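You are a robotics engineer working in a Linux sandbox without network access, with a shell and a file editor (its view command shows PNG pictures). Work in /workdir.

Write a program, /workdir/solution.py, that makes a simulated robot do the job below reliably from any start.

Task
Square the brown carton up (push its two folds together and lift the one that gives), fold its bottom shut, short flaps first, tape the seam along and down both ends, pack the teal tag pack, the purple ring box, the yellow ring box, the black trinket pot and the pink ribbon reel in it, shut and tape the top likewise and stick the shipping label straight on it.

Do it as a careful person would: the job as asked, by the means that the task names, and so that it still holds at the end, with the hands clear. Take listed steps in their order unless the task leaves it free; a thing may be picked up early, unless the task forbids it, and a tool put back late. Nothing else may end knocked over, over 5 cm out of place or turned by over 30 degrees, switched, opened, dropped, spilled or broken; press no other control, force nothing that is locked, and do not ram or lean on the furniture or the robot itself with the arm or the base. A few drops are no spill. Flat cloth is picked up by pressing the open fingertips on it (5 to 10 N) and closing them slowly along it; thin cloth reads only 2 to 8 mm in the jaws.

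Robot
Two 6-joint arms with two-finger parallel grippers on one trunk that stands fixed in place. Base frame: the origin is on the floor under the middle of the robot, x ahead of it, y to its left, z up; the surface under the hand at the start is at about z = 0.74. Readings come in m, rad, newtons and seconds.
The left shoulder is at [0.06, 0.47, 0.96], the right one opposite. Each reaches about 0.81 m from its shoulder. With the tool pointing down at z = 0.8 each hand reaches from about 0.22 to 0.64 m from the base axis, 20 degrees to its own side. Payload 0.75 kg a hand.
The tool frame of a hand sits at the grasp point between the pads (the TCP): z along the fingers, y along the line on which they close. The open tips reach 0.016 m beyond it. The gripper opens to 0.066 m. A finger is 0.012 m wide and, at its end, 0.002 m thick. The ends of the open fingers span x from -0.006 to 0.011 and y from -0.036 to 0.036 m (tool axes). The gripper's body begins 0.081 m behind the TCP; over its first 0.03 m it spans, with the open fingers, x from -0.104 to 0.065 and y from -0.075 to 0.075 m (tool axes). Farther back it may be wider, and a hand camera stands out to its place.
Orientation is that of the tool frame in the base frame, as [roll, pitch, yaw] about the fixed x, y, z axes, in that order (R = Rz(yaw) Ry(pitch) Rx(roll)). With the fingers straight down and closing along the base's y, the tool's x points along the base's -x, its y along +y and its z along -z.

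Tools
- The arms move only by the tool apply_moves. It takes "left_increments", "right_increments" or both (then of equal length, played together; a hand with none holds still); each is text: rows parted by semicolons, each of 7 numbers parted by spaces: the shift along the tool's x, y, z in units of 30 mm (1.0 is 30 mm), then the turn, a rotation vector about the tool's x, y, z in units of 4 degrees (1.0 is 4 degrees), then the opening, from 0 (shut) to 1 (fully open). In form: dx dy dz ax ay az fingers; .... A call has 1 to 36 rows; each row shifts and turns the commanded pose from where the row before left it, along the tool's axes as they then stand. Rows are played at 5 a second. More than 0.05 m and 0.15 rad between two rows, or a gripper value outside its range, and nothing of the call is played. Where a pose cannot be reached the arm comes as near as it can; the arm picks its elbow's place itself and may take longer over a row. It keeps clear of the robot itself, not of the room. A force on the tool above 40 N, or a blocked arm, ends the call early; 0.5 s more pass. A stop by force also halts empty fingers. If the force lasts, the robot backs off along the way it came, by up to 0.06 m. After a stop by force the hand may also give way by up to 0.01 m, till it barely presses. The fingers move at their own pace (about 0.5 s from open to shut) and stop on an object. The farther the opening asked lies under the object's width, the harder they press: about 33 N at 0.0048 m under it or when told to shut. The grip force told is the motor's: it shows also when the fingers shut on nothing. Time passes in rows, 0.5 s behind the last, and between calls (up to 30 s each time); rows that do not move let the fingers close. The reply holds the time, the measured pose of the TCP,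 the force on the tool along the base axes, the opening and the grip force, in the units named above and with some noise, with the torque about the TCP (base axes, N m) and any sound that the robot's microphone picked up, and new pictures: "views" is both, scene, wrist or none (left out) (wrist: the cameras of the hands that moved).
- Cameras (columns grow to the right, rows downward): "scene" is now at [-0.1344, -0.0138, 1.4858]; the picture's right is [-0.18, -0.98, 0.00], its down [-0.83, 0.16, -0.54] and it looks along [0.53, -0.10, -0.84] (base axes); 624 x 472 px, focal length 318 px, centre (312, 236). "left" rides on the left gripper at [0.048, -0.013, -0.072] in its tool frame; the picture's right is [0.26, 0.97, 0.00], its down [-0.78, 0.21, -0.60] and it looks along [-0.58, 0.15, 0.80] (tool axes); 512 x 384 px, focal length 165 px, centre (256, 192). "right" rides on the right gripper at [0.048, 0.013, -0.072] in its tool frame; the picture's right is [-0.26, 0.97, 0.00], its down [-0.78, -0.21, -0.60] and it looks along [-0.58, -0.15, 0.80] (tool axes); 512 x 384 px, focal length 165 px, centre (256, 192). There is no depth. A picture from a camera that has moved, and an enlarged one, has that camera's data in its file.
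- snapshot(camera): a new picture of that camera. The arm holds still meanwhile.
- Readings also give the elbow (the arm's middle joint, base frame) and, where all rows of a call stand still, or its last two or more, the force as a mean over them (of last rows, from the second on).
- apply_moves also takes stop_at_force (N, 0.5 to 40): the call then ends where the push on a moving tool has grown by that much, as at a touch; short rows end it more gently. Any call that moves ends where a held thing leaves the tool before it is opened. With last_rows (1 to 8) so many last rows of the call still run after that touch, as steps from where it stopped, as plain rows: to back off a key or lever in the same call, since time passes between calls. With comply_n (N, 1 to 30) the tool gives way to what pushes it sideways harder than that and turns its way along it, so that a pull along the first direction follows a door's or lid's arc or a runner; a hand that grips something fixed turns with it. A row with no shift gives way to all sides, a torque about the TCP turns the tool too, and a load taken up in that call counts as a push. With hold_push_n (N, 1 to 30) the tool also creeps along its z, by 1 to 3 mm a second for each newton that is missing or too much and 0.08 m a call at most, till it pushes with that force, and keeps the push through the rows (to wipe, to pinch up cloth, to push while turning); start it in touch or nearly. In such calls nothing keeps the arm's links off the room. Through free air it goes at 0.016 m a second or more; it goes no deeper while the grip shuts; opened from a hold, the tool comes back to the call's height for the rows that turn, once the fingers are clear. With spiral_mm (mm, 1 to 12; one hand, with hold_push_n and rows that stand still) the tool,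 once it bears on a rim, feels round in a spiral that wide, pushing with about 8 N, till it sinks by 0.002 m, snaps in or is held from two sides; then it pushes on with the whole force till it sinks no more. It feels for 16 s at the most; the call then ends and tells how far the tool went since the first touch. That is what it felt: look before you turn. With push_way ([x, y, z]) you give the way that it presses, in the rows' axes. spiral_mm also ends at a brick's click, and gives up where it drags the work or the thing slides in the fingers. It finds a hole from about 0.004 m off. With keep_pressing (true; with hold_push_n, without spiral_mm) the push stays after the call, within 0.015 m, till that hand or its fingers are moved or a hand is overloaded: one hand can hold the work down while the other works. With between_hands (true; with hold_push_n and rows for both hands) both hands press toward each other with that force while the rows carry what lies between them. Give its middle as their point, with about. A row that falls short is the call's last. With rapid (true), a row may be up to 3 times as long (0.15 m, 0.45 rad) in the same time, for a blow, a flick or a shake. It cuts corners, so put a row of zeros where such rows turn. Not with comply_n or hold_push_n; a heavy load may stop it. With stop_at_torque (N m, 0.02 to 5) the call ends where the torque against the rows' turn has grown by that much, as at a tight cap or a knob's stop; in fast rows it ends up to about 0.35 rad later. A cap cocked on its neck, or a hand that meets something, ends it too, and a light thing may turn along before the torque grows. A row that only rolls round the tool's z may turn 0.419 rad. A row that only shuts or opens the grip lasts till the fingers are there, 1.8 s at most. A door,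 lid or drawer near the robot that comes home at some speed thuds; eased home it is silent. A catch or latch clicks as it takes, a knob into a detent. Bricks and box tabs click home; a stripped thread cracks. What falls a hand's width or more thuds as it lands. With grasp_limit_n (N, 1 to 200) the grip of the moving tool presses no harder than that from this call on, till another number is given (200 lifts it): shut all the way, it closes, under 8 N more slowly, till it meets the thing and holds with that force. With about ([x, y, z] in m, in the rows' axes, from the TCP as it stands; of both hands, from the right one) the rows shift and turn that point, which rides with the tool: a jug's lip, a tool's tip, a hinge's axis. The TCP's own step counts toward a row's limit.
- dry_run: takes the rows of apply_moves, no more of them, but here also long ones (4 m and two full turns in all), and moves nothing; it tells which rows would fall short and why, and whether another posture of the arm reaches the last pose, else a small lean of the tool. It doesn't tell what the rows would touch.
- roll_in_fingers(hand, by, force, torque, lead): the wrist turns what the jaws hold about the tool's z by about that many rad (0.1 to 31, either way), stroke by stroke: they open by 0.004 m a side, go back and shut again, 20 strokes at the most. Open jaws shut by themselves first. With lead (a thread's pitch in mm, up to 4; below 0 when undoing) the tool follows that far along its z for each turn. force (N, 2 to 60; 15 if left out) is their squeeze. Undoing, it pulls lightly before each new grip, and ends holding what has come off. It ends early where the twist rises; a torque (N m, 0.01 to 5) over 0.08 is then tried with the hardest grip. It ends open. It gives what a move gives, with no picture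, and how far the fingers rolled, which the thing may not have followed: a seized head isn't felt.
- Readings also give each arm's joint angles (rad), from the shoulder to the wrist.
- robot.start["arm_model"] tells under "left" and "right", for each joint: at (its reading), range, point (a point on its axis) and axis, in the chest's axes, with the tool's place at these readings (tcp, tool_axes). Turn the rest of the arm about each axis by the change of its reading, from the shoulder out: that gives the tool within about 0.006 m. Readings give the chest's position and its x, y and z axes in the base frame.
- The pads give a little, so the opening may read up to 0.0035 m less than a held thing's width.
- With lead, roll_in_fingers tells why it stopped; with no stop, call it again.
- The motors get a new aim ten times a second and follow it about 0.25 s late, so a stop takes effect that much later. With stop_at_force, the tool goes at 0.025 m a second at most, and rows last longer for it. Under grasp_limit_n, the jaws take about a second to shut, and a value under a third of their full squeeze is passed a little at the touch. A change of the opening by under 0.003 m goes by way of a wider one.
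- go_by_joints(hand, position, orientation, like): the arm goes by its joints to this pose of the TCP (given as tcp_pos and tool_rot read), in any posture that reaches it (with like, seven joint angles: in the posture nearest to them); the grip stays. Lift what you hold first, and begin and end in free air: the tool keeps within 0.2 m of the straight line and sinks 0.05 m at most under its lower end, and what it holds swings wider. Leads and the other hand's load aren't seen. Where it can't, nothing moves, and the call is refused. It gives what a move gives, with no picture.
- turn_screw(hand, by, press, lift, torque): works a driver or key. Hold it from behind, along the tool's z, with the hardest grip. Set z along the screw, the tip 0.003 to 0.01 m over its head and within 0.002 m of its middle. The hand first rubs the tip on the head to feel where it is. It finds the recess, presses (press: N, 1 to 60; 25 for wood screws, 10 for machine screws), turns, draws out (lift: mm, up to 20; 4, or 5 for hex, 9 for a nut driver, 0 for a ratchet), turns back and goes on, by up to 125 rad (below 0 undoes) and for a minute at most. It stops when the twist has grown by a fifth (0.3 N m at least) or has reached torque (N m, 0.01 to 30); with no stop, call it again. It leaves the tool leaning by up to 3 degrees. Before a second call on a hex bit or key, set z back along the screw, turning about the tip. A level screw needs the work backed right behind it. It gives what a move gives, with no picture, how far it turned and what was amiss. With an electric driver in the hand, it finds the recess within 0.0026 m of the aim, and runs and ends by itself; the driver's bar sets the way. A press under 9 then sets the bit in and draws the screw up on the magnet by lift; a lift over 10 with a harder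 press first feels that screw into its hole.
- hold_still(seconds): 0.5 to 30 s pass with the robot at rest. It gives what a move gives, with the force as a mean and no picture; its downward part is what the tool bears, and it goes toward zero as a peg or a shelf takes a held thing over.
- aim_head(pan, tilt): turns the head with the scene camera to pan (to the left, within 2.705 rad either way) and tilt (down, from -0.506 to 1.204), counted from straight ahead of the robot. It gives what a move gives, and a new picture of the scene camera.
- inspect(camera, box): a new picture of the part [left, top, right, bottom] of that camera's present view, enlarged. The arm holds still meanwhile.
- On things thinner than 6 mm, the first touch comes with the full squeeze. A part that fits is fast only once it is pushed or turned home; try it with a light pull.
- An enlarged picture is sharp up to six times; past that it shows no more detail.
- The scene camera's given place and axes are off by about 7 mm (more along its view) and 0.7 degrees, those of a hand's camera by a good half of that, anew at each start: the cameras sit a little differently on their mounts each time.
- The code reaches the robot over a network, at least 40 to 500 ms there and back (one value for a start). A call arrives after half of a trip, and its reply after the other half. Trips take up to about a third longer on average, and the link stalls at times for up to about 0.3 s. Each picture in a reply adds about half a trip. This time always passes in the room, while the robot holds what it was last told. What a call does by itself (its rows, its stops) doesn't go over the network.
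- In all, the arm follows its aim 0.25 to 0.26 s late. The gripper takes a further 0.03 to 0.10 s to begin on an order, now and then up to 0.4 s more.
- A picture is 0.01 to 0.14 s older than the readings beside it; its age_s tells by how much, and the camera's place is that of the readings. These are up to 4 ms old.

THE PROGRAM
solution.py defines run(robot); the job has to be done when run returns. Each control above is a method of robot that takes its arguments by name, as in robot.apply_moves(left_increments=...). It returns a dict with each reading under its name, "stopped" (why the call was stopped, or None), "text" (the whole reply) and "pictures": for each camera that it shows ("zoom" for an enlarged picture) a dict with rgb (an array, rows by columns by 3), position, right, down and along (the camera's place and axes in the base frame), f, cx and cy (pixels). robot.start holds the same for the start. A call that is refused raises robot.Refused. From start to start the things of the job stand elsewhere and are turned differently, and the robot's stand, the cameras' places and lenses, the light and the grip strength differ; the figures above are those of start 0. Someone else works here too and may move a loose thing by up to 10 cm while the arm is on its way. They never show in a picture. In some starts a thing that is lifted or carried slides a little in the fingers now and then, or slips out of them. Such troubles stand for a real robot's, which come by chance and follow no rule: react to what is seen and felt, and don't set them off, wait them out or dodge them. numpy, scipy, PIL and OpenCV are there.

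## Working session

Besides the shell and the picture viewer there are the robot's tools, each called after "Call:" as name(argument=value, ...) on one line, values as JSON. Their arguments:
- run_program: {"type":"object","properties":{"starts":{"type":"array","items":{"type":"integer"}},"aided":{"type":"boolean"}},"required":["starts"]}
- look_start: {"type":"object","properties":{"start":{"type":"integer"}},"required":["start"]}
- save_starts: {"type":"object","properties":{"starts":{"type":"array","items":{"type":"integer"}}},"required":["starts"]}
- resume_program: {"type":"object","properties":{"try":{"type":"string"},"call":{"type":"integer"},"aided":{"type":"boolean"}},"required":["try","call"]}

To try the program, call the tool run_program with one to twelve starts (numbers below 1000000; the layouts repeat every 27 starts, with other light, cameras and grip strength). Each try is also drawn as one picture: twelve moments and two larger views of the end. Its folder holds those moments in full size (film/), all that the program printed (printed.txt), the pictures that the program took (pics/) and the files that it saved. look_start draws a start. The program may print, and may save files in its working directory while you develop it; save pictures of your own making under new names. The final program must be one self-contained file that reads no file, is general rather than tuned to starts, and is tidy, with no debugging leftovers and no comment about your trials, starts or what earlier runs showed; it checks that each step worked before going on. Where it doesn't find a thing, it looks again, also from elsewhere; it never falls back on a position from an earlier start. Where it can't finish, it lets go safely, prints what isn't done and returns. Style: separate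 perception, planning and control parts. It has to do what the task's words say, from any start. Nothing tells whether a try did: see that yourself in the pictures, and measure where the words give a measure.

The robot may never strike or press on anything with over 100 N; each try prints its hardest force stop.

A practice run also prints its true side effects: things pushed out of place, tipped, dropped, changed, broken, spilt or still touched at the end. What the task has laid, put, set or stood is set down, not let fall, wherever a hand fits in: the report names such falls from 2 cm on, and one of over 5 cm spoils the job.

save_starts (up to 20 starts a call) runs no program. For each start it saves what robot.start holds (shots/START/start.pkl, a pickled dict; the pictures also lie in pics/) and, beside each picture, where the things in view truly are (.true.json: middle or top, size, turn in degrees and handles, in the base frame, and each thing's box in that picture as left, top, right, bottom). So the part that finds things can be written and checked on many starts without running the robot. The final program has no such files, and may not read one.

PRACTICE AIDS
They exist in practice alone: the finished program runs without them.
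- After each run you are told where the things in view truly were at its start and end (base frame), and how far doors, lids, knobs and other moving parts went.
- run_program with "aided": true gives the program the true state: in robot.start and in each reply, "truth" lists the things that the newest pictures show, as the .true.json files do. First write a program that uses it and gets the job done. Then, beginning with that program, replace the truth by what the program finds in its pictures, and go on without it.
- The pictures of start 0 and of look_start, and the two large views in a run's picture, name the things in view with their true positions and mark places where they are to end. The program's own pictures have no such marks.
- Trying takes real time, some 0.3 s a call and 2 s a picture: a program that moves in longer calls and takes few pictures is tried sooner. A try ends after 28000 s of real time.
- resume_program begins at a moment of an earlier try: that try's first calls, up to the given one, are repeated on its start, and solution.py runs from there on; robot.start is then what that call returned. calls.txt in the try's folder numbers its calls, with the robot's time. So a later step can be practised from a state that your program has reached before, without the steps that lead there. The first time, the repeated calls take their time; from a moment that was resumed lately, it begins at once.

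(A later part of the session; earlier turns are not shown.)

Call:
run_program(starts=[14,15,16,17,19,20,21,22,23,24,25,26], aided=true)

```text
start 14: the program ran to its end; ended at 1535 s after 710 calls; force stops 1, the hardest at 44 N; side effects: none; picture: runs/086_start14/film.png
truly, at the start (base frame, m): brown carton middle [0.387, -0.185, 0.742], turned -93.0 degrees; teal tag pack middle [0.354, 0.259, 0.76], turned 0.0 degrees; brown carton inside top [0.347, -0.183, 0.818], turned -93.0 degrees; purple ring box middle [0.304, 0.088, 0.768], turned 0.0 degrees; yellow ring box middle [0.404, 0.088, 0.768], turned 0.0 degrees; black trinket pot middle [0.304, 0.175, 0.771], turned 0.0 degrees; pink ribbon reel middle [0.404, 0.175, 0.761], turned 0.0 degrees; shipping label middle [0.618, 0.087, 0.815], turned -90.0 degrees; brown carton left bottom flap middle [0.309, -0.145, 0.748], turned to 0.0 degrees (shut 90.0, open 0.0); brown carton left wall middle [0.389, -0.15, 0.748], turned to 2.0 degrees (shut 90.0, open 0.0); brown carton front bottom flap middle [0.303, -0.18, 0.742], turned to 0.0 degrees (shut 90.0, open 0.0); black work board middle [0.354, 0.173, 0.744], turned 0.0 degrees; brown carton left top flap middle [0.469, -0.154, 0.748], turned to 0.0 degrees (shut 90.0, open 0.0); brown carton front top flap middle [0.471, -0.19, 0.742], turned to 0.0 degrees (shut 90.0, open 0.0); brown carton back bottom flap middle [0.295, -0.33, 0.751], turned to 0.0 degrees (shut 90.0, open 0.0); brown carton back wall middle [0.379, -0.335, 0.751], turned to 178.0 degrees (shut 90.0, open 0.0)
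truly, at the end (base frame, m): brown carton middle [0.383, -0.012, 0.787], turned -4.0 degrees; shipping label middle [0.38, -0.062, 0.835], turned -94.0 degrees; red tape gun middle [0.476, -0.542, 0.769], turned -1.0 degrees; brown carton back wall middle [0.379, -0.166, 0.787], turned to 92.6 degrees (shut 90.0, open 0.0)
truly, parts that move: brown carton left bottom flap turns from 90 (shut) to 0 (open) degrees: 0 at the start, -44.8 to 120.5 on the way, 89.7 at the end; brown carton left wall turns from 90 (shut) to 0 (open) degrees: 2 at the start, 2 to 135 on the way, 87.4 at the end; brown carton front bottom flap turns from 90 (shut) to 0 (open) degrees: 0 at the start, -66.3 to 90.5 on the way, 90 at the end; brown carton left top flap turns from 90 (shut) to 0 (open) degrees: 0 at the start, -50.9 to 118.8 on the way, 90 at the end; brown carton front top flap turns from 90 (shut) to 0 (open) degrees: 0 at the start, -102.9 to 90.4 on the way, 90.3 at the end; brown carton back bottom flap turns from 90 (shut) to 0 (open) degrees: 0 at the start, -98.5 to 90.4 on the way, 90 at the end; brown carton back wall turns from 90 (shut) to 0 (open) degrees: 178 at the start, 45 to 178 on the way, 92.6 at the end; brown carton back top flap turns from 90 (shut) to 0 (open) degrees: 0 at the start, -99.6 to 90.3 on the way, 89.9 at the end
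ALL DONE

start 15: the program ran to its end; ended at 1634 s after 696 calls; force stops 0; side effects: none; picture: runs/086_start15/film.png
truly, at the start (base frame, m): teal tag pack middle [0.35, 0.246, 0.76], turned 8.0 degrees; brown carton inside top [0.391, -0.106, 0.818], turned -87.0 degrees; purple ring box middle [0.325, 0.07, 0.768], turned 8.0 degrees; yellow ring box middle [0.424, 0.084, 0.768], turned 8.0 degrees; black trinket pot middle [0.312, 0.156, 0.771], turned 8.0 degrees; pink ribbon reel middle [0.411, 0.17, 0.761], turned 8.0 degrees; shipping label middle [0.643, 0.087, 0.815], turned -90.0 degrees; brown carton front bottom flap middle [0.347, -0.108, 0.742], turned to 0.0 degrees (shut 90.0, open 0.0); brown carton back bottom flap middle [0.354, -0.258, 0.751], turned to 0.0 degrees (shut 90.0, open 0.0); brown carton back wall middle [0.438, -0.254, 0.751], turned to 178.0 degrees (shut 90.0, open 0.0); brown carton left bottom flap middle [0.35, -0.073, 0.748], turned to 0.0 degrees (shut 90.0, open 0.0); brown carton left wall middle [0.429, -0.069, 0.748], turned to 2.0 degrees (shut 90.0, open 0.0); brown carton front top flap middle [0.515, -0.101, 0.742], turned to 0.0 degrees (shut 90.0, open 0.0); brown carton back top flap middle [0.522, -0.25, 0.751], turned to 0.0 degrees (shut 90.0, open 0.0); brown carton left top flap middle [0.509, -0.066, 0.748], turned to 0.0 degrees (shut 90.0, open 0.0); black work board middle [0.362, 0.161, 0.744], turned 8.0 degrees
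truly, at the end (base frame, m): brown carton middle [0.391, -0.019, 0.787], turned -7.0 degrees; shipping label middle [0.385, -0.068, 0.838], turned -96.0 degrees; red tape gun middle [0.494, -0.518, 0.769], turned 4.0 degrees; brown carton back wall middle [0.379, -0.172, 0.787], turned to 92.6 degrees (shut 90.0, open 0.0)
truly, parts that move: brown carton front bottom flap turns from 90 (shut) to 0 (open) degrees: 0 at the start, -67 to 90.4 on the way, 90 at the end; brown carton back bottom flap turns from 90 (shut) to 0 (open) degrees: 0 at the start, -98.6 to 90.3 on the way, 90 at the end; brown carton back wall turns from 90 (shut) to 0 (open) degrees: 178 at the start, 45 to 178 on the way, 92.6 at the end; brown carton left bottom flap turns from 90 (shut) to 0 (open) degrees: 0 at the start, -44 to 121.6 on the way, 89.7 at the end; brown carton left wall turns from 90 (shut) to 0 (open) degrees: 2 at the start, 2 to 135 on the way, 87.4 at the end; brown carton front top flap turns from 90 (shut) to 0 (open) degrees: 0 at the start, -99.8 to 90.3 on the way, 90.3 at the end; brown carton back top flap turns from 90 (shut) to 0 (open) degrees: 0 at the start, -96.1 to 90.3 on the way, 89.7 at the end; brown carton left top flap turns from 90 (shut) to 0 (open) degrees: 0 at the start, -60.6 to 120.5 on the way, 90 at the end
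ALL DONE

start 16: the program ran to its end; ended at 471 s after 200 calls; force stops 0; side effects: carton back bottom is still touched; carton front bottom is still touched; tape gun is still touched; picture: runs/086_start16/film.png
truly, at the start (base frame, m): brown carton middle [0.454, -0.202, 0.742], turned -97.0 degrees; teal tag pack middle [0.49, 0.112, 0.76], turned -90.0 degrees; brown carton inside top [0.415, -0.197, 0.818], turned -97.0 degrees; purple ring box middle [0.319, 0.162, 0.768], turned -90.0 degrees; yellow ring box middle [0.319, 0.062, 0.768], turned -90.0 degrees; black trinket pot middle [0.406, 0.162, 0.771], turned -90.0 degrees; pink ribbon reel middle [0.406, 0.062, 0.761], turned -90.0 degrees; shipping label middle [0.64, 0.119, 0.815], turned -99.0 degrees; black work board middle [0.404, 0.112, 0.744], turned -90.0 degrees; brown carton left bottom flap middle [0.379, -0.157, 0.748], turned to 0.0 degrees (shut 90.0, open 0.0); brown carton front bottom flap middle [0.371, -0.192, 0.742], turned to 0.0 degrees (shut 90.0, open 0.0); brown carton left wall middle [0.458, -0.167, 0.748], turned to 2.0 degrees (shut 90.0, open 0.0); brown carton back bottom flap middle [0.353, -0.34, 0.751], turned to 0.0 degrees (shut 90.0, open 0.0); brown carton left top flap middle [0.538, -0.177, 0.748], turned to 0.0 degrees (shut 90.0, open 0.0); brown carton back wall middle [0.436, -0.351, 0.751], turned to 178.0 degrees (shut 90.0, open 0.0); brown carton front top flap middle [0.537, -0.212, 0.742], turned to 0.0 degrees (shut 90.0, open 0.0)
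truly, at the end (base frame, m): brown carton middle [0.382, 0.018, 0.86], turned 178.0 degrees; teal tag pack middle [0.49, 0.112, 0.76], turned -90.0 degrees; brown carton inside top [0.38, -0.059, 0.9], turned 178.0 degrees; purple ring box middle [0.319, 0.162, 0.768], turned -90.0 degrees; yellow ring box middle [0.319, 0.062, 0.768], turned -90.0 degrees; black trinket pot middle [0.406, 0.162, 0.771], turned -90.0 degrees; pink ribbon reel middle [0.406, 0.062, 0.761], turned -90.0 degrees; shipping label middle [0.64, 0.119, 0.815], turned -99.0 degrees; brown carton right bottom flap middle [0.303, -0.058, 0.902], turned to 90.0 degrees (shut 90.0, open 0.0); brown carton right wall middle [0.265, -0.056, 0.86], turned to 87.6 degrees (shut 90.0, open 0.0); red tape gun middle [0.54, -0.064, 1.025], turned -9.0 degrees; brown carton back bottom flap middle [0.372, -0.097, 0.906], turned to 90.3 degrees (shut 90.0, open 0.0); brown carton front bottom flap middle [0.381, -0.02, 0.906], turned to 90.3 degrees (shut 90.0, open 0.0); brown carton back wall middle [0.371, -0.136, 0.861], turned to 92.4 degrees (shut 90.0, open 0.0); brown carton right top flap middle [0.265, -0.056, 0.781], turned to -0.2 degrees (shut 90.0, open 0.0); brown carton left bottom flap middle [0.45, -0.06, 0.902], turned to 90.0 degrees (shut 90.0, open 0.0)
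truly, parts that move: brown carton left bottom flap turns from 90 (shut) to 0 (open) degrees: 0 at the start, -43.3 to 122.6 on the way, 90 at the end; brown carton front bottom flap turns from 90 (shut) to 0 (open) degrees: 0 at the start, -67.5 to 90.7 on the way, 90.3 at the end; brown carton left wall turns from 90 (shut) to 0 (open) degrees: 2 at the start, 2 to 135 on the way, 87.6 at the end; brown carton back bottom flap turns from 90 (shut) to 0 (open) degrees: 0 at the start, -98.5 to 90.4 on the way, 90.3 at the end; brown carton left top flap turns from 90 (shut) to 0 (open) degrees: 0 at the start, -1.1 to 0 on the way, -0.6 at the end; brown carton back wall turns from 90 (shut) to 0 (open) degrees: 178 at the start, 45 to 178 on the way, 92.4 at the end; brown carton front top flap turns from 90 (shut) to 0 (open) degrees: 0 at the start, 0 to 18.7 on the way, 14 at the end; brown carton back top flap turns from 90 (shut) to 0 (open) degrees: 0 at the start, -6.3 to 3.2 on the way, -4.2 at the end
NOT DONE shut and tape the bottom

start 17: the program ran to its end; ended at 1466 s after 661 calls; force stops 0; side effects: none; picture: runs/086_start17/film.png
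truly, at the start (base frame, m): teal tag pack middle [0.49, 0.062, 0.76], turned -90.0 degrees; brown carton inside top [0.402, -0.243, 0.818], turned -87.0 degrees; purple ring box middle [0.319, 0.112, 0.768], turned -90.0 degrees; yellow ring box middle [0.319, 0.012, 0.768], turned -90.0 degrees; black trinket pot middle [0.406, 0.112, 0.771], turned -90.0 degrees; pink ribbon reel middle [0.406, 0.012, 0.761], turned -90.0 degrees; shipping label middle [0.609, 0.048, 0.815], turned -71.0 degrees; brown carton left bottom flap middle [0.36, -0.21, 0.748], turned to 0.0 degrees (shut 90.0, open 0.0); brown carton front bottom flap middle [0.358, -0.245, 0.742], turned to 0.0 degrees (shut 90.0, open 0.0); brown carton left wall middle [0.44, -0.206, 0.748], turned to 2.0 degrees (shut 90.0, open 0.0); brown carton back bottom flap middle [0.365, -0.395, 0.751], turned to 0.0 degrees (shut 90.0, open 0.0); black work board middle [0.404, 0.062, 0.744], turned -90.0 degrees; brown carton left top flap middle [0.52, -0.203, 0.748], turned to 0.0 degrees (shut 90.0, open 0.0); brown carton back wall middle [0.449, -0.391, 0.751], turned to 178.0 degrees (shut 90.0, open 0.0); brown carton front top flap middle [0.526, -0.237, 0.742], turned to 0.0 degrees (shut 90.0, open 0.0); brown carton back top flap middle [0.533, -0.387, 0.751], turned to 0.0 degrees (shut 90.0, open 0.0)
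truly, at the end (base frame, m): brown carton middle [0.383, -0.061, 0.787], turned -3.0 degrees; shipping label middle [0.38, -0.109, 0.835], turned -93.0 degrees; red tape gun middle [0.492, -0.602, 0.769], turned 0.0 degrees; brown carton back wall middle [0.381, -0.215, 0.787], turned to 92.6 degrees (shut 90.0, open 0.0); brown carton back top flap middle [0.383, -0.176, 0.833], turned to 90.1 degrees (shut 90.0, open 0.0); brown carton left top flap middle [0.309, -0.132, 0.829], turned to 90.0 degrees (shut 90.0, open 0.0)
truly, parts that move: brown carton left bottom flap turns from 90 (shut) to 0 (open) degrees: 0 at the start, -46.1 to 121.4 on the way, 89.7 at the end; brown carton front bottom flap turns from 90 (shut) to 0 (open) degrees: 0 at the start, -69.9 to 90.4 on the way, 90 at the end; brown carton left wall turns from 90 (shut) to 0 (open) degrees: 2 at the start, 2 to 135 on the way, 87.4 at the end; brown carton back bottom flap turns from 90 (shut) to 0 (open) degrees: 0 at the start, -93 to 90.3 on the way, 90 at the end; brown carton left top flap turns from 90 (shut) to 0 (open) degrees: 0 at the start, -54.4 to 119.1 on the way, 90 at the end; brown carton back wall turns from 90 (shut) to 0 (open) degrees: 178 at the start, 45 to 178 on the way, 92.6 at the end; brown carton front top flap turns from 90 (shut) to 0 (open) degrees: 0 at the start, -99 to 90.3 on the way, 90.3 at the end; brown carton back top flap turns from 90 (shut) to 0 (open) degrees: 0 at the start, -97 to 90.3 on the way, 90.1 at the end
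ALL DONE

start 19: the program ran to its end; ended at 1484 s after 678 calls; force stops 0; side effects: none; picture: runs/086_start19/film.png
truly, at the start (base frame, m): brown carton middle [0.442, -0.047, 0.742], turned -119.0 degrees; teal tag pack middle [0.498, 0.207, 0.76], turned -91.0 degrees; brown carton inside top [0.407, -0.028, 0.818], turned -119.0 degrees; purple ring box middle [0.328, 0.261, 0.768], turned -91.0 degrees; yellow ring box middle [0.326, 0.161, 0.768], turned -91.0 degrees; black trinket pot middle [0.415, 0.259, 0.771], turned -91.0 degrees; pink ribbon reel middle [0.412, 0.159, 0.761], turned -91.0 degrees; shipping label middle [0.616, 0.187, 0.815], turned -70.0 degrees; brown carton back bottom flap middle [0.297, -0.138, 0.751], turned to 0.0 degrees (shut 90.0, open 0.0); brown carton front bottom flap middle [0.368, -0.007, 0.742], turned to 0.0 degrees (shut 90.0, open 0.0); brown carton left bottom flap middle [0.389, 0.022, 0.748], turned to 0.0 degrees (shut 90.0, open 0.0); brown carton back wall middle [0.37, -0.179, 0.751], turned to 178.0 degrees (shut 90.0, open 0.0); brown carton left wall middle [0.459, -0.016, 0.748], turned to 2.0 degrees (shut 90.0, open 0.0); black work board middle [0.412, 0.209, 0.744], turned -91.0 degrees; brown carton back top flap middle [0.444, -0.219, 0.751], turned to 0.0 degrees (shut 90.0, open 0.0); brown carton front top flap middle [0.516, -0.087, 0.742], turned to 0.0 degrees (shut 90.0, open 0.0)
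truly, at the end (base frame, m): brown carton middle [0.383, -0.022, 0.787], turned -6.0 degrees; shipping label middle [0.379, -0.067, 0.835], turned -95.0 degrees; red tape gun middle [0.476, -0.427, 0.769], turned -1.0 degrees; brown carton back wall middle [0.374, -0.175, 0.787], turned to 92.6 degrees (shut 90.0, open 0.0)
truly, parts that move: brown carton back bottom flap turns from 90 (shut) to 0 (open) degrees: 0 at the start, -97 to 90.4 on the way, 90 at the end; brown carton front bottom flap turns from 90 (shut) to 0 (open) degrees: 0 at the start, -70.1 to 90.6 on the way, 90 at the end; brown carton left bottom flap turns from 90 (shut) to 0 (open) degrees: 0 at the start, -44.6 to 121.3 on the way, 89.7 at the end; brown carton back wall turns from 90 (shut) to 0 (open) degrees: 178 at the start, 45 to 178 on the way, 92.6 at the end; brown carton left wall turns from 90 (shut) to 0 (open) degrees: 2 at the start, 2 to 135 on the way, 87.4 at the end; brown carton back top flap turns from 90 (shut) to 0 (open) degrees: 0 at the start, -100.2 to 90.3 on the way, 90 at the end; brown carton front top flap turns from 90 (shut) to 0 (open) degrees: 0 at the start, -99.2 to 90.4 on the way, 90.3 at the end; brown carton left top flap turns from 90 (shut) to 0 (open) degrees: 0 at the start, -62.4 to 118.9 on the way, 90 at the end
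ALL DONE

start 20: the program ran to its end; ended at 1401 s after 656 calls; force stops 0; side effects: none; picture: runs/086_start20/film.png
truly, at the start (base frame, m): brown carton middle [0.426, -0.204, 0.742], turned -84.0 degrees; teal tag pack middle [0.357, 0.171, 0.76], turned 0.0 degrees; brown carton inside top [0.386, -0.208, 0.818], turned -84.0 degrees; purple ring box middle [0.308, 0.0, 0.768], turned 0.0 degrees; yellow ring box middle [0.408, 0.0, 0.768], turned 0.0 degrees; black trinket pot middle [0.308, 0.087, 0.771], turned 0.0 degrees; pink ribbon reel middle [0.408, 0.087, 0.761], turned 0.0 degrees; shipping label middle [0.589, 0.022, 0.815], turned -64.0 degrees; black work board middle [0.358, 0.085, 0.744], turned 0.0 degrees; brown carton left bottom flap middle [0.343, -0.177, 0.748], turned to 0.0 degrees (shut 90.0, open 0.0); brown carton front bottom flap middle [0.342, -0.212, 0.742], turned to 0.0 degrees (shut 90.0, open 0.0); brown carton left wall middle [0.422, -0.169, 0.748], turned to 2.0 degrees (shut 90.0, open 0.0); brown carton back bottom flap middle [0.358, -0.362, 0.751], turned to 0.0 degrees (shut 90.0, open 0.0); brown carton back wall middle [0.441, -0.353, 0.751], turned to 178.0 degrees (shut 90.0, open 0.0); brown carton left top flap middle [0.502, -0.16, 0.748], turned to 0.0 degrees (shut 90.0, open 0.0); brown carton front top flap middle [0.509, -0.195, 0.742], turned to 0.0 degrees (shut 90.0, open 0.0)
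truly, at the end (base frame, m): brown carton middle [0.383, -0.063, 0.787], turned -2.0 degrees; shipping label middle [0.383, -0.108, 0.835], turned -92.0 degrees; red tape gun middle [0.474, -0.58, 0.769], turned 5.0 degrees; brown carton back wall middle [0.383, -0.216, 0.787], turned to 91.7 degrees (shut 90.0, open 0.0); brown carton back top flap middle [0.384, -0.178, 0.833], turned to 89.8 degrees (shut 90.0, open 0.0); brown carton left top flap middle [0.309, -0.136, 0.829], turned to 90.0 degrees (shut 90.0, open 0.0); brown carton left wall middle [0.271, -0.136, 0.787], turned to 88.3 degrees (shut 90.0, open 0.0)
truly, parts that move: brown carton left bottom flap turns from 90 (shut) to 0 (open) degrees: 0 at the start, -47.9 to 120.4 on the way, 89.7 at the end; brown carton front bottom flap turns from 90 (shut) to 0 (open) degrees: 0 at the start, -66.4 to 90.7 on the way, 90 at the end; brown carton left wall turns from 90 (shut) to 0 (open) degrees: 2 at the start, 2 to 135 on the way, 88.3 at the end; brown carton back bottom flap turns from 90 (shut) to 0 (open) degrees: 0 at the start, -98.9 to 90.3 on the way, 90 at the end; brown carton back wall turns from 90 (shut) to 0 (open) degrees: 178 at the start, 45 to 178 on the way, 91.7 at the end; brown carton left top flap turns from 90 (shut) to 0 (open) degrees: 0 at the start, -57.7 to 118.2 on the way, 90 at the end; brown carton front top flap turns from 90 (shut) to 0 (open) degrees: 0 at the start, -99.7 to 90.4 on the way, 90.3 at the end; brown carton back top flap turns from 90 (shut) to 0 (open) degrees: 0 at the start, -96 to 90.3 on the way, 89.8 at the end
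ALL DONE

start 21: the program ran to its end; ended at 1553 s after 694 calls; force stops 0; side effects: none; picture: runs/086_start21/film.png
truly, at the start (base frame, m): teal tag pack middle [0.54, 0.162, 0.76], turned -90.0 degrees; brown carton inside top [0.365, -0.083, 0.818], turned -82.0 degrees; purple ring box middle [0.369, 0.212, 0.768], turned -90.0 degrees; yellow ring box middle [0.369, 0.112, 0.768], turned -90.0 degrees; black trinket pot middle [0.456, 0.212, 0.771], turned -90.0 degrees; pink ribbon reel middle [0.456, 0.112, 0.761], turned -90.0 degrees; shipping label middle [0.638, 0.165, 0.815], turned -86.0 degrees; brown carton left bottom flap middle [0.321, -0.054, 0.748], turned to 0.0 degrees (shut 90.0, open 0.0); brown carton front bottom flap middle [0.321, -0.089, 0.742], turned to 0.0 degrees (shut 90.0, open 0.0); brown carton left wall middle [0.4, -0.043, 0.748], turned to 2.0 degrees (shut 90.0, open 0.0); brown carton back bottom flap middle [0.342, -0.238, 0.751], turned to 0.0 degrees (shut 90.0, open 0.0); brown carton back wall middle [0.425, -0.226, 0.751], turned to 178.0 degrees (shut 90.0, open 0.0); brown carton left top flap middle [0.479, -0.032, 0.748], turned to 0.0 degrees (shut 90.0, open 0.0); brown carton front top flap middle [0.488, -0.067, 0.742], turned to 0.0 degrees (shut 90.0, open 0.0); brown carton back top flap middle [0.508, -0.215, 0.751], turned to 0.0 degrees (shut 90.0, open 0.0); black work board middle [0.454, 0.162, 0.744], turned -90.0 degrees
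truly, at the end (base frame, m): brown carton middle [0.379, -0.012, 0.787], turned -6.0 degrees; shipping label middle [0.375, -0.059, 0.835], turned -96.0 degrees; red tape gun middle [0.537, -0.469, 0.769], turned -2.0 degrees; brown carton back wall middle [0.371, -0.165, 0.787], turned to 92.6 degrees (shut 90.0, open 0.0)
truly, parts that move: brown carton left bottom flap turns from 90 (shut) to 0 (open) degrees: 0 at the start, -45.9 to 117.9 on the way, 89.7 at the end; brown carton front bottom flap turns from 90 (shut) to 0 (open) degrees: 0 at the start, -69.1 to 90.6 on the way, 90 at the end; brown carton left wall turns from 90 (shut) to 0 (open) degrees: 2 at the start, 2 to 135 on the way, 87.4 at the end; brown carton back bottom flap turns from 90 (shut) to 0 (open) degrees: 0 at the start, -98.9 to 90.3 on the way, 90 at the end; brown carton back wall turns from 90 (shut) to 0 (open) degrees: 178 at the start, 45 to 178 on the way, 92.6 at the end; brown carton left top flap turns from 90 (shut) to 0 (open) degrees: 0 at the start, -57.1 to 118.3 on the way, 90 at the end; brown carton front top flap turns from 90 (shut) to 0 (open) degrees: 0 at the start, -98.7 to 90.6 on the way, 90.3 at the end; brown carton back top flap turns from 90 (shut) to 0 (open) degrees: 0 at the start, -98.7 to 90.3 on the way, 89.9 at the end
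ALL DONE

start 22: the program ran to its end; ended at 850 s after 357 calls; force stops 0; side effects: none; picture: runs/086_start22/film.png
truly, at the start (base frame, m): brown carton middle [0.484, -0.179, 0.742], turned -81.0 degrees; teal tag pack middle [0.54, 0.112, 0.76], turned -90.0 degrees; brown carton inside top [0.445, -0.185, 0.818], turned -81.0 degrees; purple ring box middle [0.369, 0.162, 0.768], turned -90.0 degrees; yellow ring box middle [0.369, 0.062, 0.768], turned -90.0 degrees; black trinket pot middle [0.456, 0.162, 0.771], turned -90.0 degrees; pink ribbon reel middle [0.456, 0.062, 0.761], turned -90.0 degrees; shipping label middle [0.636, 0.115, 0.815], turned -95.0 degrees; brown carton back bottom flap middle [0.426, -0.34, 0.751], turned to 0.0 degrees (shut 90.0, open 0.0); brown carton front bottom flap middle [0.401, -0.192, 0.742], turned to 0.0 degrees (shut 90.0, open 0.0); brown carton left bottom flap middle [0.4, -0.157, 0.748], turned to 0.0 degrees (shut 90.0, open 0.0); brown carton back wall middle [0.508, -0.327, 0.751], turned to 178.0 degrees (shut 90.0, open 0.0); brown carton left wall middle [0.478, -0.144, 0.748], turned to 2.0 degrees (shut 90.0, open 0.0); brown carton back top flap middle [0.591, -0.313, 0.751], turned to 0.0 degrees (shut 90.0, open 0.0); brown carton front top flap middle [0.567, -0.165, 0.742], turned to 0.0 degrees (shut 90.0, open 0.0); brown carton left top flap middle [0.557, -0.131, 0.748], turned to 0.0 degrees (shut 90.0, open 0.0)
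truly, at the end (base frame, m): brown carton middle [0.366, -0.198, 0.787], turned 0.0 degrees; teal tag pack middle [0.54, 0.112, 0.76], turned -90.0 degrees; brown carton inside top [0.366, -0.275, 0.749], turned 0.0 degrees; purple ring box middle [0.369, 0.162, 0.768], turned -90.0 degrees; yellow ring box middle [0.369, 0.062, 0.768], turned -90.0 degrees; black trinket pot middle [0.456, 0.162, 0.771], turned -90.0 degrees; pink ribbon reel middle [0.456, 0.062, 0.761], turned -90.0 degrees; shipping label middle [0.636, 0.115, 0.815], turned -95.0 degrees; brown carton back top flap middle [0.373, -0.382, 0.857], turned to -54.7 degrees (shut 90.0, open 0.0); brown carton left top flap middle [0.239, -0.276, 0.863], turned to -29.0 degrees (shut 90.0, open 0.0); brown carton back wall middle [0.373, -0.352, 0.789], turned to 92.6 degrees (shut 90.0, open 0.0); brown carton left wall middle [0.258, -0.276, 0.788], turned to 87.4 degrees (shut 90.0, open 0.0); brown carton left bottom flap middle [0.296, -0.274, 0.746], turned to 89.8 degrees (shut 90.0, open 0.0); brown carton back bottom flap middle [0.373, -0.314, 0.742], turned to 89.4 degrees (shut 90.0, open 0.0); brown carton right top flap middle [0.502, -0.272, 0.862], turned to -32.0 degrees (shut 90.0, open 0.0); brown carton front top flap middle [0.366, -0.166, 0.853], turned to -57.0 degrees (shut 90.0, open 0.0)
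truly, parts that move: brown carton back bottom flap turns from 90 (shut) to 0 (open) degrees: 0 at the start, -98.5 to 90.3 on the way, 89.4 at the end; brown carton front bottom flap turns from 90 (shut) to 0 (open) degrees: 0 at the start, -67.8 to 90.7 on the way, 90.1 at the end; brown carton left bottom flap turns from 90 (shut) to 0 (open) degrees: 0 at the start, -46.2 to 118.6 on the way, 89.8 at the end; brown carton back wall turns from 90 (shut) to 0 (open) degrees: 178 at the start, 45 to 178 on the way, 92.6 at the end; brown carton left wall turns from 90 (shut) to 0 (open) degrees: 2 at the start, 2 to 135 on the way, 87.4 at the end; brown carton back top flap turns from 90 (shut) to 0 (open) degrees: 0 at the start, -99 to 3.4 on the way, -54.7 at the end; brown carton front top flap turns from 90 (shut) to 0 (open) degrees: 0 at the start, -103.3 to 15.7 on the way, -57 at the end; brown carton left top flap turns from 90 (shut) to 0 (open) degrees: 0 at the start, -59 to 0 on the way, -29 at the end
NOT DONE: halted in step 6

start 23: the program ran to its end; ended at 1607 s after 665 calls; force stops 0; side effects: none; picture: runs/086_start23/film.png
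truly, at the start (base frame, m): teal tag pack middle [0.49, 0.112, 0.76], turned -90.0 degrees; brown carton inside top [0.401, -0.181, 0.818], turned -68.0 degrees; purple ring box middle [0.319, 0.162, 0.768], turned -90.0 degrees; yellow ring box middle [0.319, 0.062, 0.768], turned -90.0 degrees; black trinket pot middle [0.406, 0.162, 0.771], turned -90.0 degrees; pink ribbon reel middle [0.406, 0.062, 0.761], turned -90.0 degrees; shipping label middle [0.652, 0.088, 0.815], turned -80.0 degrees; brown carton left bottom flap middle [0.351, -0.163, 0.748], turned to 0.0 degrees (shut 90.0, open 0.0); brown carton front bottom flap middle [0.36, -0.197, 0.742], turned to 0.0 degrees (shut 90.0, open 0.0); brown carton left wall middle [0.425, -0.133, 0.748], turned to 2.0 degrees (shut 90.0, open 0.0); brown carton left top flap middle [0.499, -0.104, 0.748], turned to 0.0 degrees (shut 90.0, open 0.0); black work board middle [0.404, 0.112, 0.744], turned -90.0 degrees; brown carton back bottom flap middle [0.415, -0.336, 0.751], turned to 0.0 degrees (shut 90.0, open 0.0); brown carton front top flap middle [0.516, -0.135, 0.742], turned to 0.0 degrees (shut 90.0, open 0.0); brown carton back wall middle [0.493, -0.305, 0.751], turned to 178.0 degrees (shut 90.0, open 0.0); brown carton back top flap middle [0.571, -0.274, 0.751], turned to 0.0 degrees (shut 90.0, open 0.0)
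truly, at the end (base frame, m): brown carton middle [0.39, -0.024, 0.787], turned -4.0 degrees; shipping label middle [0.388, -0.071, 0.835], turned -94.0 degrees; red tape gun middle [0.483, -0.525, 0.769], turned -5.0 degrees; brown carton back wall middle [0.385, -0.177, 0.787], turned to 92.6 degrees (shut 90.0, open 0.0)
truly, parts that move: brown carton left bottom flap turns from 90 (shut) to 0 (open) degrees: 0 at the start, -47.4 to 119.9 on the way, 89.7 at the end; brown carton front bottom flap turns from 90 (shut) to 0 (open) degrees: 0 at the start, -68.9 to 90.6 on the way, 90 at the end; brown carton left wall turns from 90 (shut) to 0 (open) degrees: 2 at the start, 2 to 135 on the way, 87.4 at the end; brown carton left top flap turns from 90 (shut) to 0 (open) degrees: 0 at the start, -56.1 to 119.9 on the way, 89.9 at the end; brown carton back bottom flap turns from 90 (shut) to 0 (open) degrees: 0 at the start, -96.5 to 90.3 on the way, 90 at the end; brown carton front top flap turns from 90 (shut) to 0 (open) degrees: 0 at the start, -101.2 to 90.5 on the way, 90.2 at the end; brown carton back wall turns from 90 (shut) to 0 (open) degrees: 178 at the start, 45 to 178 on the way, 92.6 at the end; brown carton back top flap turns from 90 (shut) to 0 (open) degrees: 0 at the start, -99.9 to 90.3 on the way, 89.9 at the end
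ALL DONE

start 24: the program ran to its end; ended at 1108 s after 503 calls; force stops 0; side effects: none; picture: runs/086_start24/film.png
truly, at the start (base frame, m): brown carton middle [0.432, -0.053, 0.742], turned -95.0 degrees; teal tag pack middle [0.49, 0.212, 0.76], turned -90.0 degrees; brown carton inside top [0.392, -0.05, 0.818], turned -95.0 degrees; purple ring box middle [0.319, 0.262, 0.768], turned -90.0 degrees; yellow ring box middle [0.319, 0.162, 0.768], turned -90.0 degrees; black trinket pot middle [0.406, 0.262, 0.771], turned -90.0 degrees; pink ribbon reel middle [0.406, 0.162, 0.761], turned -90.0 degrees; shipping label middle [0.624, 0.216, 0.815], turned -85.0 degrees; brown carton back bottom flap middle [0.336, -0.195, 0.751], turned to 0.0 degrees (shut 90.0, open 0.0); brown carton front bottom flap middle [0.348, -0.046, 0.742], turned to 0.0 degrees (shut 90.0, open 0.0); brown carton left bottom flap middle [0.355, -0.011, 0.748], turned to 0.0 degrees (shut 90.0, open 0.0); brown carton back wall middle [0.42, -0.202, 0.751], turned to 178.0 degrees (shut 90.0, open 0.0); brown carton left wall middle [0.435, -0.018, 0.748], turned to 2.0 degrees (shut 90.0, open 0.0); black work board middle [0.404, 0.212, 0.744], turned -90.0 degrees; brown carton back top flap middle [0.504, -0.209, 0.751], turned to 0.0 degrees (shut 90.0, open 0.0); brown carton front top flap middle [0.516, -0.059, 0.742], turned to 0.0 degrees (shut 90.0, open 0.0)
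truly, at the end (base frame, m): brown carton middle [0.371, -0.177, 0.787], turned 0.0 degrees; teal tag pack middle [0.374, -0.227, 0.756], turned -89.0 degrees; brown carton inside top [0.372, -0.255, 0.748], turned 0.0 degrees; purple ring box middle [0.337, 0.234, 0.768], turned -90.0 degrees; yellow ring box middle [0.319, 0.162, 0.768], turned -90.0 degrees; black trinket pot middle [0.406, 0.262, 0.771], turned -90.0 degrees; pink ribbon reel middle [0.406, 0.162, 0.761], turned -90.0 degrees; shipping label middle [0.624, 0.216, 0.815], turned -85.0 degrees; brown carton back top flap middle [0.379, -0.361, 0.858], turned to -52.6 degrees (shut 90.0, open 0.0); brown carton left top flap middle [0.246, -0.255, 0.864], turned to -26.3 degrees (shut 90.0, open 0.0); brown carton back wall middle [0.379, -0.331, 0.789], turned to 92.5 degrees (shut 90.0, open 0.0); brown carton left wall middle [0.263, -0.255, 0.788], turned to 87.5 degrees (shut 90.0, open 0.0); brown carton back bottom flap middle [0.379, -0.293, 0.742], turned to 89.5 degrees (shut 90.0, open 0.0); brown carton left bottom flap middle [0.301, -0.254, 0.746], turned to 89.8 degrees (shut 90.0, open 0.0); red tape gun middle [0.491, -0.424, 0.769], turned -4.0 degrees; brown carton right top flap middle [0.508, -0.252, 0.861], turned to -34.1 degrees (shut 90.0, open 0.0)
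truly, parts that move: brown carton back bottom flap turns from 90 (shut) to 0 (open) degrees: 0 at the start, -95.2 to 90.3 on the way, 89.5 at the end; brown carton front bottom flap turns from 90 (shut) to 0 (open) degrees: 0 at the start, -69.5 to 90.7 on the way, 90.1 at the end; brown carton left bottom flap turns from 90 (shut) to 0 (open) degrees: 0 at the start, -45.8 to 118.3 on the way, 89.8 at the end; brown carton back wall turns from 90 (shut) to 0 (open) degrees: 178 at the start, 45 to 178 on the way, 92.5 at the end; brown carton left wall turns from 90 (shut) to 0 (open) degrees: 2 at the start, 2 to 135 on the way, 87.5 at the end; brown carton back top flap turns from 90 (shut) to 0 (open) degrees: 0 at the start, -95.6 to 4.1 on the way, -52.6 at the end; brown carton front top flap turns from 90 (shut) to 0 (open) degrees: 0 at the start, -101.2 to 12.1 on the way, -55.6 at the end; brown carton left top flap turns from 90 (shut) to 0 (open) degrees: 0 at the start, -55 to 0.1 on the way, -26.3 at the end
NOT DONE: halted in step 7

start 25: the program ran to its end; ended at 1466 s after 693 calls; force stops 0; side effects: none; picture: runs/086_start25/film.png
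truly, at the start (base frame, m): teal tag pack middle [0.536, 0.164, 0.76], turned -88.0 degrees; brown carton inside top [0.432, -0.121, 0.818], turned -101.0 degrees; purple ring box middle [0.363, 0.209, 0.768], turned -88.0 degrees; yellow ring box middle [0.366, 0.109, 0.768], turned -88.0 degrees; black trinket pot middle [0.45, 0.212, 0.771], turned -88.0 degrees; pink ribbon reel middle [0.453, 0.112, 0.761], turned -88.0 degrees; shipping label middle [0.657, 0.162, 0.815], turned -72.0 degrees; brown carton left bottom flap middle [0.399, -0.079, 0.748], turned to 0.0 degrees (shut 90.0, open 0.0); brown carton front bottom flap middle [0.389, -0.113, 0.742], turned to 0.0 degrees (shut 90.0, open 0.0); brown carton left wall middle [0.478, -0.094, 0.748], turned to 2.0 degrees (shut 90.0, open 0.0); brown carton back bottom flap middle [0.361, -0.26, 0.751], turned to 0.0 degrees (shut 90.0, open 0.0); brown carton back wall middle [0.443, -0.276, 0.751], turned to 178.0 degrees (shut 90.0, open 0.0); brown carton left top flap middle [0.556, -0.109, 0.748], turned to 0.0 degrees (shut 90.0, open 0.0); brown carton front top flap middle [0.554, -0.145, 0.742], turned to 0.0 degrees (shut 90.0, open 0.0); brown carton back top flap middle [0.525, -0.292, 0.751], turned to 0.0 degrees (shut 90.0, open 0.0); black work board middle [0.45, 0.162, 0.744], turned -88.0 degrees
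truly, at the end (base frame, m): brown carton middle [0.379, -0.029, 0.787], turned -4.0 degrees; shipping label middle [0.378, -0.079, 0.835], turned -93.0 degrees; red tape gun middle [0.536, -0.48, 0.769], turned -1.0 degrees; brown carton back wall middle [0.376, -0.182, 0.787], turned to 92.6 degrees (shut 90.0, open 0.0); brown carton back top flap middle [0.379, -0.144, 0.833], turned to 90.1 degrees (shut 90.0, open 0.0)
truly, parts that move: brown carton left bottom flap turns from 90 (shut) to 0 (open) degrees: 0 at the start, -47.1 to 117.3 on the way, 89.7 at the end; brown carton front bottom flap turns from 90 (shut) to 0 (open) degrees: 0 at the start, -66.5 to 90.5 on the way, 90 at the end; brown carton left wall turns from 90 (shut) to 0 (open) degrees: 2 at the start, 2 to 135 on the way, 87.4 at the end; brown carton back bottom flap turns from 90 (shut) to 0 (open) degrees: 0 at the start, -97.6 to 90.4 on the way, 90 at the end; brown carton back wall turns from 90 (shut) to 0 (open) degrees: 178 at the start, 45 to 178 on the way, 92.6 at the end; brown carton left top flap turns from 90 (shut) to 0 (open) degrees: 0 at the start, -54.6 to 119.3 on the way, 89.9 at the end; brown carton front top flap turns from 90 (shut) to 0 (open) degrees: 0 at the start, -101.2 to 90.3 on the way, 90.3 at the end; brown carton back top flap turns from 90 (shut) to 0 (open) degrees: 0 at the start, -100.4 to 90.3 on the way, 90.1 at the end
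ALL DONE

start 26: the program ran to its end; ended at 1429 s after 677 calls; force stops 0; side effects: none; picture: runs/086_start26/film.png
truly, at the start (base frame, m): brown carton middle [0.486, -0.151, 0.742], turned -72.0 degrees; teal tag pack middle [0.536, 0.162, 0.76], turned -91.0 degrees; brown carton inside top [0.449, -0.163, 0.818], turned -72.0 degrees; purple ring box middle [0.366, 0.214, 0.768], turned -91.0 degrees; yellow ring box middle [0.364, 0.114, 0.768], turned -91.0 degrees; black trinket pot middle [0.453, 0.213, 0.771], turned -91.0 degrees; pink ribbon reel middle [0.451, 0.113, 0.761], turned -91.0 degrees; shipping label middle [0.66, 0.133, 0.815], turned -70.0 degrees; brown carton front bottom flap middle [0.407, -0.177, 0.742], turned to 0.0 degrees (shut 90.0, open 0.0); brown carton left bottom flap middle [0.399, -0.142, 0.748], turned to 0.0 degrees (shut 90.0, open 0.0); brown carton back bottom flap middle [0.453, -0.319, 0.751], turned to 0.0 degrees (shut 90.0, open 0.0); brown carton left wall middle [0.476, -0.118, 0.748], turned to 2.0 degrees (shut 90.0, open 0.0); brown carton back wall middle [0.533, -0.294, 0.751], turned to 178.0 degrees (shut 90.0, open 0.0); black work board middle [0.45, 0.163, 0.744], turned -91.0 degrees; brown carton left top flap middle [0.552, -0.093, 0.748], turned to 0.0 degrees (shut 90.0, open 0.0); brown carton front top flap middle [0.566, -0.125, 0.742], turned to 0.0 degrees (shut 90.0, open 0.0)
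truly, at the end (base frame, m): brown carton middle [0.389, -0.02, 0.787], turned -5.0 degrees; shipping label middle [0.384, -0.071, 0.835], turned -94.0 degrees; red tape gun middle [0.526, -0.488, 0.769], turned -2.0 degrees; brown carton back wall middle [0.383, -0.174, 0.787], turned to 92.5 degrees (shut 90.0, open 0.0)
truly, parts that move: brown carton front bottom flap turns from 90 (shut) to 0 (open) degrees: 0 at the start, -68 to 90.4 on the way, 90 at the end; brown carton left bottom flap turns from 90 (shut) to 0 (open) degrees: 0 at the start, -43.7 to 117.6 on the way, 89.7 at the end; brown carton back bottom flap turns from 90 (shut) to 0 (open) degrees: 0 at the start, -97.2 to 90.3 on the way, 90 at the end; brown carton left wall turns from 90 (shut) to 0 (open) degrees: 2 at the start, 2 to 135 on the way, 87.5 at the end; brown carton back wall turns from 90 (shut) to 0 (open) degrees: 178 at the start, 45 to 178 on the way, 92.5 at the end; brown carton left top flap turns from 90 (shut) to 0 (open) degrees: 0 at the start, -59.3 to 118.7 on the way, 90 at the end; brown carton front top flap turns from 90 (shut) to 0 (open) degrees: 0 at the start, -100.2 to 90.6 on the way, 90.3 at the end; brown carton back top flap turns from 90 (shut) to 0 (open) degrees: 0 at the start, -95.6 to 90.3 on the way, 89.9 at the end
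ALL DONE
```

```bash
cd /workdir; for f in runs/086_start*/log.txt; do echo "$f $(grep '== step' $f|tail -1)"; grep -E "^(Trying|Withdraw|The |NOT|ALL)|ASTRAY|BACK|MISS" $f|cut -c1-190; done
```

```text
runs/086_start14/log.txt == step 14 call 708 t 1530 end
Trying again, as the teal tag pack is not in the fingers.
  BACK right teal tag pack 0.0 [ 0.314 -0.014  0.78 ] pointing [ 0.02  0.29 -0.96] {'name': 'teal tag pack', 'centre': [0.33, -0.005, 0.752], 'size': [0.075, 0.045, 0.024], 'yaw': -88.0, 'ti
  ASTRAY #366 range(0, 4) {'left': (array([-0.75,  0.52,  1.48, -0.26,  0.96,  0.96]), array([-0.75,  0.53,  1.47, -0.26,  0.97,  0.95]), array([0.407, 0.09 , 0.874]), array([-1.5,  1.1, -0.
Trying again, as a move ended early: stopped in row 4 (left hand): the held thing left the tool; the commanded pose is now the measured one.
  BACK left yellow ring box 0.0 [0.407 0.09  0.874] pointing [-0.   -0.28 -0.96] {'name': 'yellow ring box', 'centre': [0.405, 0.089, 0.768], 'size': [0.051, 0.051, 0.04], 'yaw': 1.0, 'tilt'
Trying again, as the yellow ring box is no longer where it was seen.
  ASTRAY #490 range(0, 18) {'left': (array([-0.85,  0.76,  1.4 , -1.35,  0.62,  1.78]), array([-0.76,  0.71,  1.45, -1.57,  0.71,  1.98]), array([ 0.418, -0.047,  0.894]), array([1.1, 0.5, 0
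Trying again, as a move ended early: stopped in row 18 (left hand): the force on the tool passed its limit at 44 N (the readings are from after the stop); the commanded pose is now the measu
  MISS left 0.02 [ 0.3036 -0.0959  0.9255] [ 0.3144 -0.0849  0.9132]
The label lies 0 degrees askew, 4 mm from its spot.
ALL DONE
runs/086_start15/log.txt == step 14 call 694 t 1626 end
Trying again, as the left flap does not go down.
The label lies 0 degrees askew, 5 mm from its spot.
ALL DONE
runs/086_start16/log.txt == step 3 call 200 t 470 end
Trying again, as the right flap does not go down.
Trying again, as the right hand cannot reach [ 0.517 -0.067  1.082] pointing [ 0.06  0.55 -0.84].
Withdrawing again, as the right hand cannot reach [ 0.527 -0.068  1.074] pointing [ 0.06  0.55 -0.84].
Withdrawing again, as the right hand cannot reach [ 0.525 -0.068  1.075] pointing [ 0.06  0.55 -0.84].
Withdrawing again, as the right hand cannot reach [ 0.525 -0.068  1.075] pointing [ 0.06  0.55 -0.84].
NOT DONE shut and tape the bottom
runs/086_start17/log.txt == step 14 call 659 t 1462 end
The label lies 0 degrees askew, 2 mm from its spot.
ALL DONE
runs/086_start19/log.txt == step 14 call 676 t 1476 end
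Trying again, as the purple ring box is no longer where it was seen.
  MISS left 0.019 [ 0.3039 -0.0903  0.9255] [ 0.3114 -0.0791  0.9125]
The label lies 0 degrees askew, 5 mm from its spot.
ALL DONE
runs/086_start20/log.txt == step 14 call 654 t 1397 end
The label lies 0 degrees askew, 3 mm from its spot.
ALL DONE
runs/086_start21/log.txt == step 14 call 692 t 1545 end
Trying again, as no hand can get at the teal tag pack.
Trying again, as the teal tag pack is no longer where it was seen.
  MISS left 0.021 [ 0.3024 -0.0907  0.9255] [ 0.3122 -0.0775  0.9132]
The label lies 0 degrees askew, 1 mm from its spot.
ALL DONE
runs/086_start22/log.txt == step 6 call 357 t 850 end
Trying again, as no hand can get at the teal tag pack.
Trying again, as no hand can get at the teal tag pack.
Trying again, as no hand can get at the teal tag pack.
Trying again, as no hand can get at the teal tag pack.
Trying again, as no hand can get at the teal tag pack.
NOT DONE: halted in step 6
runs/086_start23/log.txt == step 14 call 663 t 1598 end
Trying again, as the teal tag pack is no longer where it was seen.
The label lies 0 degrees askew, 1 mm from its spot.
ALL DONE
runs/086_start24/log.txt == step 7 call 503 t 1108 end
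The tape has gaps on the seam.
Trying again, as the purple ring box is no longer where it was seen.
Trying again, as the left hand cannot reach [0.322 0.063 0.862] pointing [ 0.29 -0.31 -0.91].
  BACK left purple ring box 0.0483 [0.326 0.187 0.869] pointing [ 0.    0.42 -0.91] {'name': 'purple ring box', 'centre': [0.332, 0.199, 0.852], 'size': [0.051, 0.051, 0.04], 'yaw': -90.0, '
Trying again, as the left hand cannot reach [0.322 0.063 0.862] pointing [ 0.29 -0.31 -0.91].
  BACK left purple ring box 0.0482 [0.328 0.187 0.865] pointing [ 0.01  0.43 -0.9 ] {'name': 'purple ring box', 'centre': [0.334, 0.199, 0.846], 'size': [0.051, 0.051, 0.04], 'yaw': -90.0, '
Trying again, as the left hand cannot reach [0.323 0.063 0.862] pointing [ 0.29 -0.31 -0.91].
  BACK left purple ring box 0.0484 [0.332 0.186 0.863] pointing [ 0.    0.43 -0.9 ] {'name': 'purple ring box', 'centre': [0.338, 0.196, 0.846], 'size': [0.051, 0.051, 0.04], 'yaw': -90.0, '
NOT DONE: halted in step 7
runs/086_start25/log.txt == step 14 call 691 t 1459 end
Trying again, as go_by_joints was refused: it found no way there; nothing moved.
  MISS left 0.02 [ 0.2986 -0.1052  0.9255] [ 0.3101 -0.0945  0.9135]
The label lies 0 degrees askew, 3 mm from its spot.
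ALL DONE
runs/086_start26/log.txt == step 14 call 675 t 1422 end
The label lies 0 degrees askew, 4 mm from its spot.
ALL DONE
```

```bash
cd /workdir; cat lg; W=210 ./lg 086 16 100 200 | tail -50
```

```text
#!/bin/bash
# lg RUN START [from-pattern [to-pattern]] : compact log
f=runs/$(printf %03d $((10#$1)))_start$2/log.txt
sed -n "/${3:-== step}/,${4:+/$4/}${4:+p}$([ -z "$4" ] && echo '$p')" $f | grep -v -E '^\s+\[[a-z_]+ #|^\s{6,}(\[|None)|short \[|^calibration|^  touch|TEXT|^(left|right)[_ ]|^chest|^head pan|^stops so' | { [ -n "$R" ] && cat || grep -v '^   roll'; } | cut -c1-${W:-150}
== step 2 call 61 t 100 
  SEE lying 0.449 -0.126 -92 sh3 fl [0 0 0 0] q0.62 | err [-2.  1. -0.] lw=2 bw=178
  pin -0.025 48 1
  [under 0] r e[-6.  4. -0.] F[-7. -5.  7.] w66.0 lw=2 bw=178
== step 2 call 77 t 146 
  SEE lying 0.455 -0.126 -91 sh3 fl [  0   0   0 -19] q0.58 | err [-2.  2. -0.] lw=2 lbf=-20 bw=178
  [under] r e[ 1. -7. -2.] F[ 3. -5. -2.] w66.0 lbf=-19 bw=178 lw=2
  [lifted] l e[-1. -2. -0.] F[-4.  2. 19.] w0.0 | r e[ 0. -3. -0.] F[ 0. -2. -5.] w66.0 lbf=-19 bw=128 lw=52
== step 2 call 90 t 170 
  SEE lying 0.457 -0.128 -91 sh16 fl [0 0 0 0] q0.62 | err [-3. -0. -0.] lbf=-19 bw=165 lw=15
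== step 2 call 99 t 192 
  SEE lying 0.454 -0.144 -90 sh31 fl [  0   0   0 -18] q0.55 | err [-2.  0. -0.] bw=150 lbf=-19 lw=30
  pinch [2.7]
  [hanging] r e[-0. -0. -2.] F[ 3.  2. -0.] w2.5 bw=139 lbf=-19 lw=41
  SEE upended 0.408 -0.091 -0 sh41 fl [  2   5  -5 -41] q0.54 | err [  7.   0. -12.] bbf=-2 bw=140 rw=40 lbf=-19
  pinch [3.1, 2.8]
== step 2 call 128 t 272 
  SEE upended 0.361 -0.089 1 sh90 fl [-38   2 -64 -28] q0.63 | err [-0. -0. -0.] bbf=-54 bw=89
== step 3 call 129 t 272 
  SEE upended 0.361 -0.089 1 sh90 fl [-38   2 -66 -28] q0.63 | err [-0. -0. -0.] bbf=-54 bw=89
  [creased] l e[-4. -5.  6.] F[-2.  4.  4.] w0.0 | r e[ 4. -2.  6.] F[-3. -3.  2.] w0.0 rbf=122 lbf=123 rw=88 lw=88 bw=92 fbf=-36 bbf=-54
== step 3 call 138 t 312 
  SEE upended 0.362 -0.093 -6 sh87 fl [-38  71 -68  38] q0.62 | err [-1.  1. -0.] bbf=-54 bw=92 rbf=73
  [wedged] r e[ -2.  -2. -10.] F[1. 1. 2.] w46.3 bw=93 fbf=-36 rbf=97 bbf=-54 lbf=103 rw=87 lw=87
  [closed] l e[ 1. -1.  3.] F[-0.  1. 18.] w65.6 fbf=91 bw=93 rbf=98 lbf=104 bbf=-54 btf=3 rw=87 lw=87
  [closed] r e[ 6.  3. 14.] F[-7. -9. 26.] w66.0 bbf=76 fbf=90 rbf=90 lbf=90 bw=93 rw=87 lw=87 ftf=19
Trying again, as the right flap does not go down.
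== step 3 call 156 t 360 
  SEE upended 0.375 -0.064 -2 sh88 fl [50 88 31 88] q0.64 | err [-1. -1. -0.] bbf=30 bw=92
  [closed] l e[ 3. -2.  3.] F[-0.  2. 17.] w65.9 fbf=90 lbf=90 rbf=90 bbf=30 bw=92 rw=88 lw=88 ftf=6
  [closed] r e[4. 2. 4.] F[-1. -2. 16.] w66.0 bbf=90 fbf=90 rbf=90 bw=92 lbf=90 rw=88 lw=88 btf=-6
  [straddled] l e[-0.  1. -2.] F[-0. -0. 24.] w65.9 rbf=90 rw=88 bbf=90 fbf=90 bw=92 lbf=90 btf=-5
  SEE upended 0.375 -0.059 -2 sh89 fl [90 95 90 95] q0.00 | err [-4. -1.  1.] rbf=90 rw=88 bbf=90 fbf=90 bw=92 lbf=90 btf=-5
  tape [ 0.514 -0.529  0.74 ] -6 q0.57 c0.41 
  tape [ 0.514 -0.528  0.74 ] -5 q0.53 c0.25 err [-0.  1.]
== step 3 call 189 t 452 gun
Trying again, as the right hand cannot reach [ 0.517 -0.067  1.082] pointing [ 0.06  0.55 -0.84].
Withdrawing again, as the right hand cannot reach [ 0.527 -0.068  1.074] pointing [ 0.06  0.55 -0.84].
Withdrawing again, as the right hand cannot reach [ 0.525 -0.068  1.075] pointing [ 0.06  0.55 -0.84].
Withdrawing again, as the right hand cannot reach [ 0.525 -0.068  1.075] pointing [ 0.06  0.55 -0.84].
NOT DONE shut and tape the bottom
== step 3 call 200 t 470 end
```

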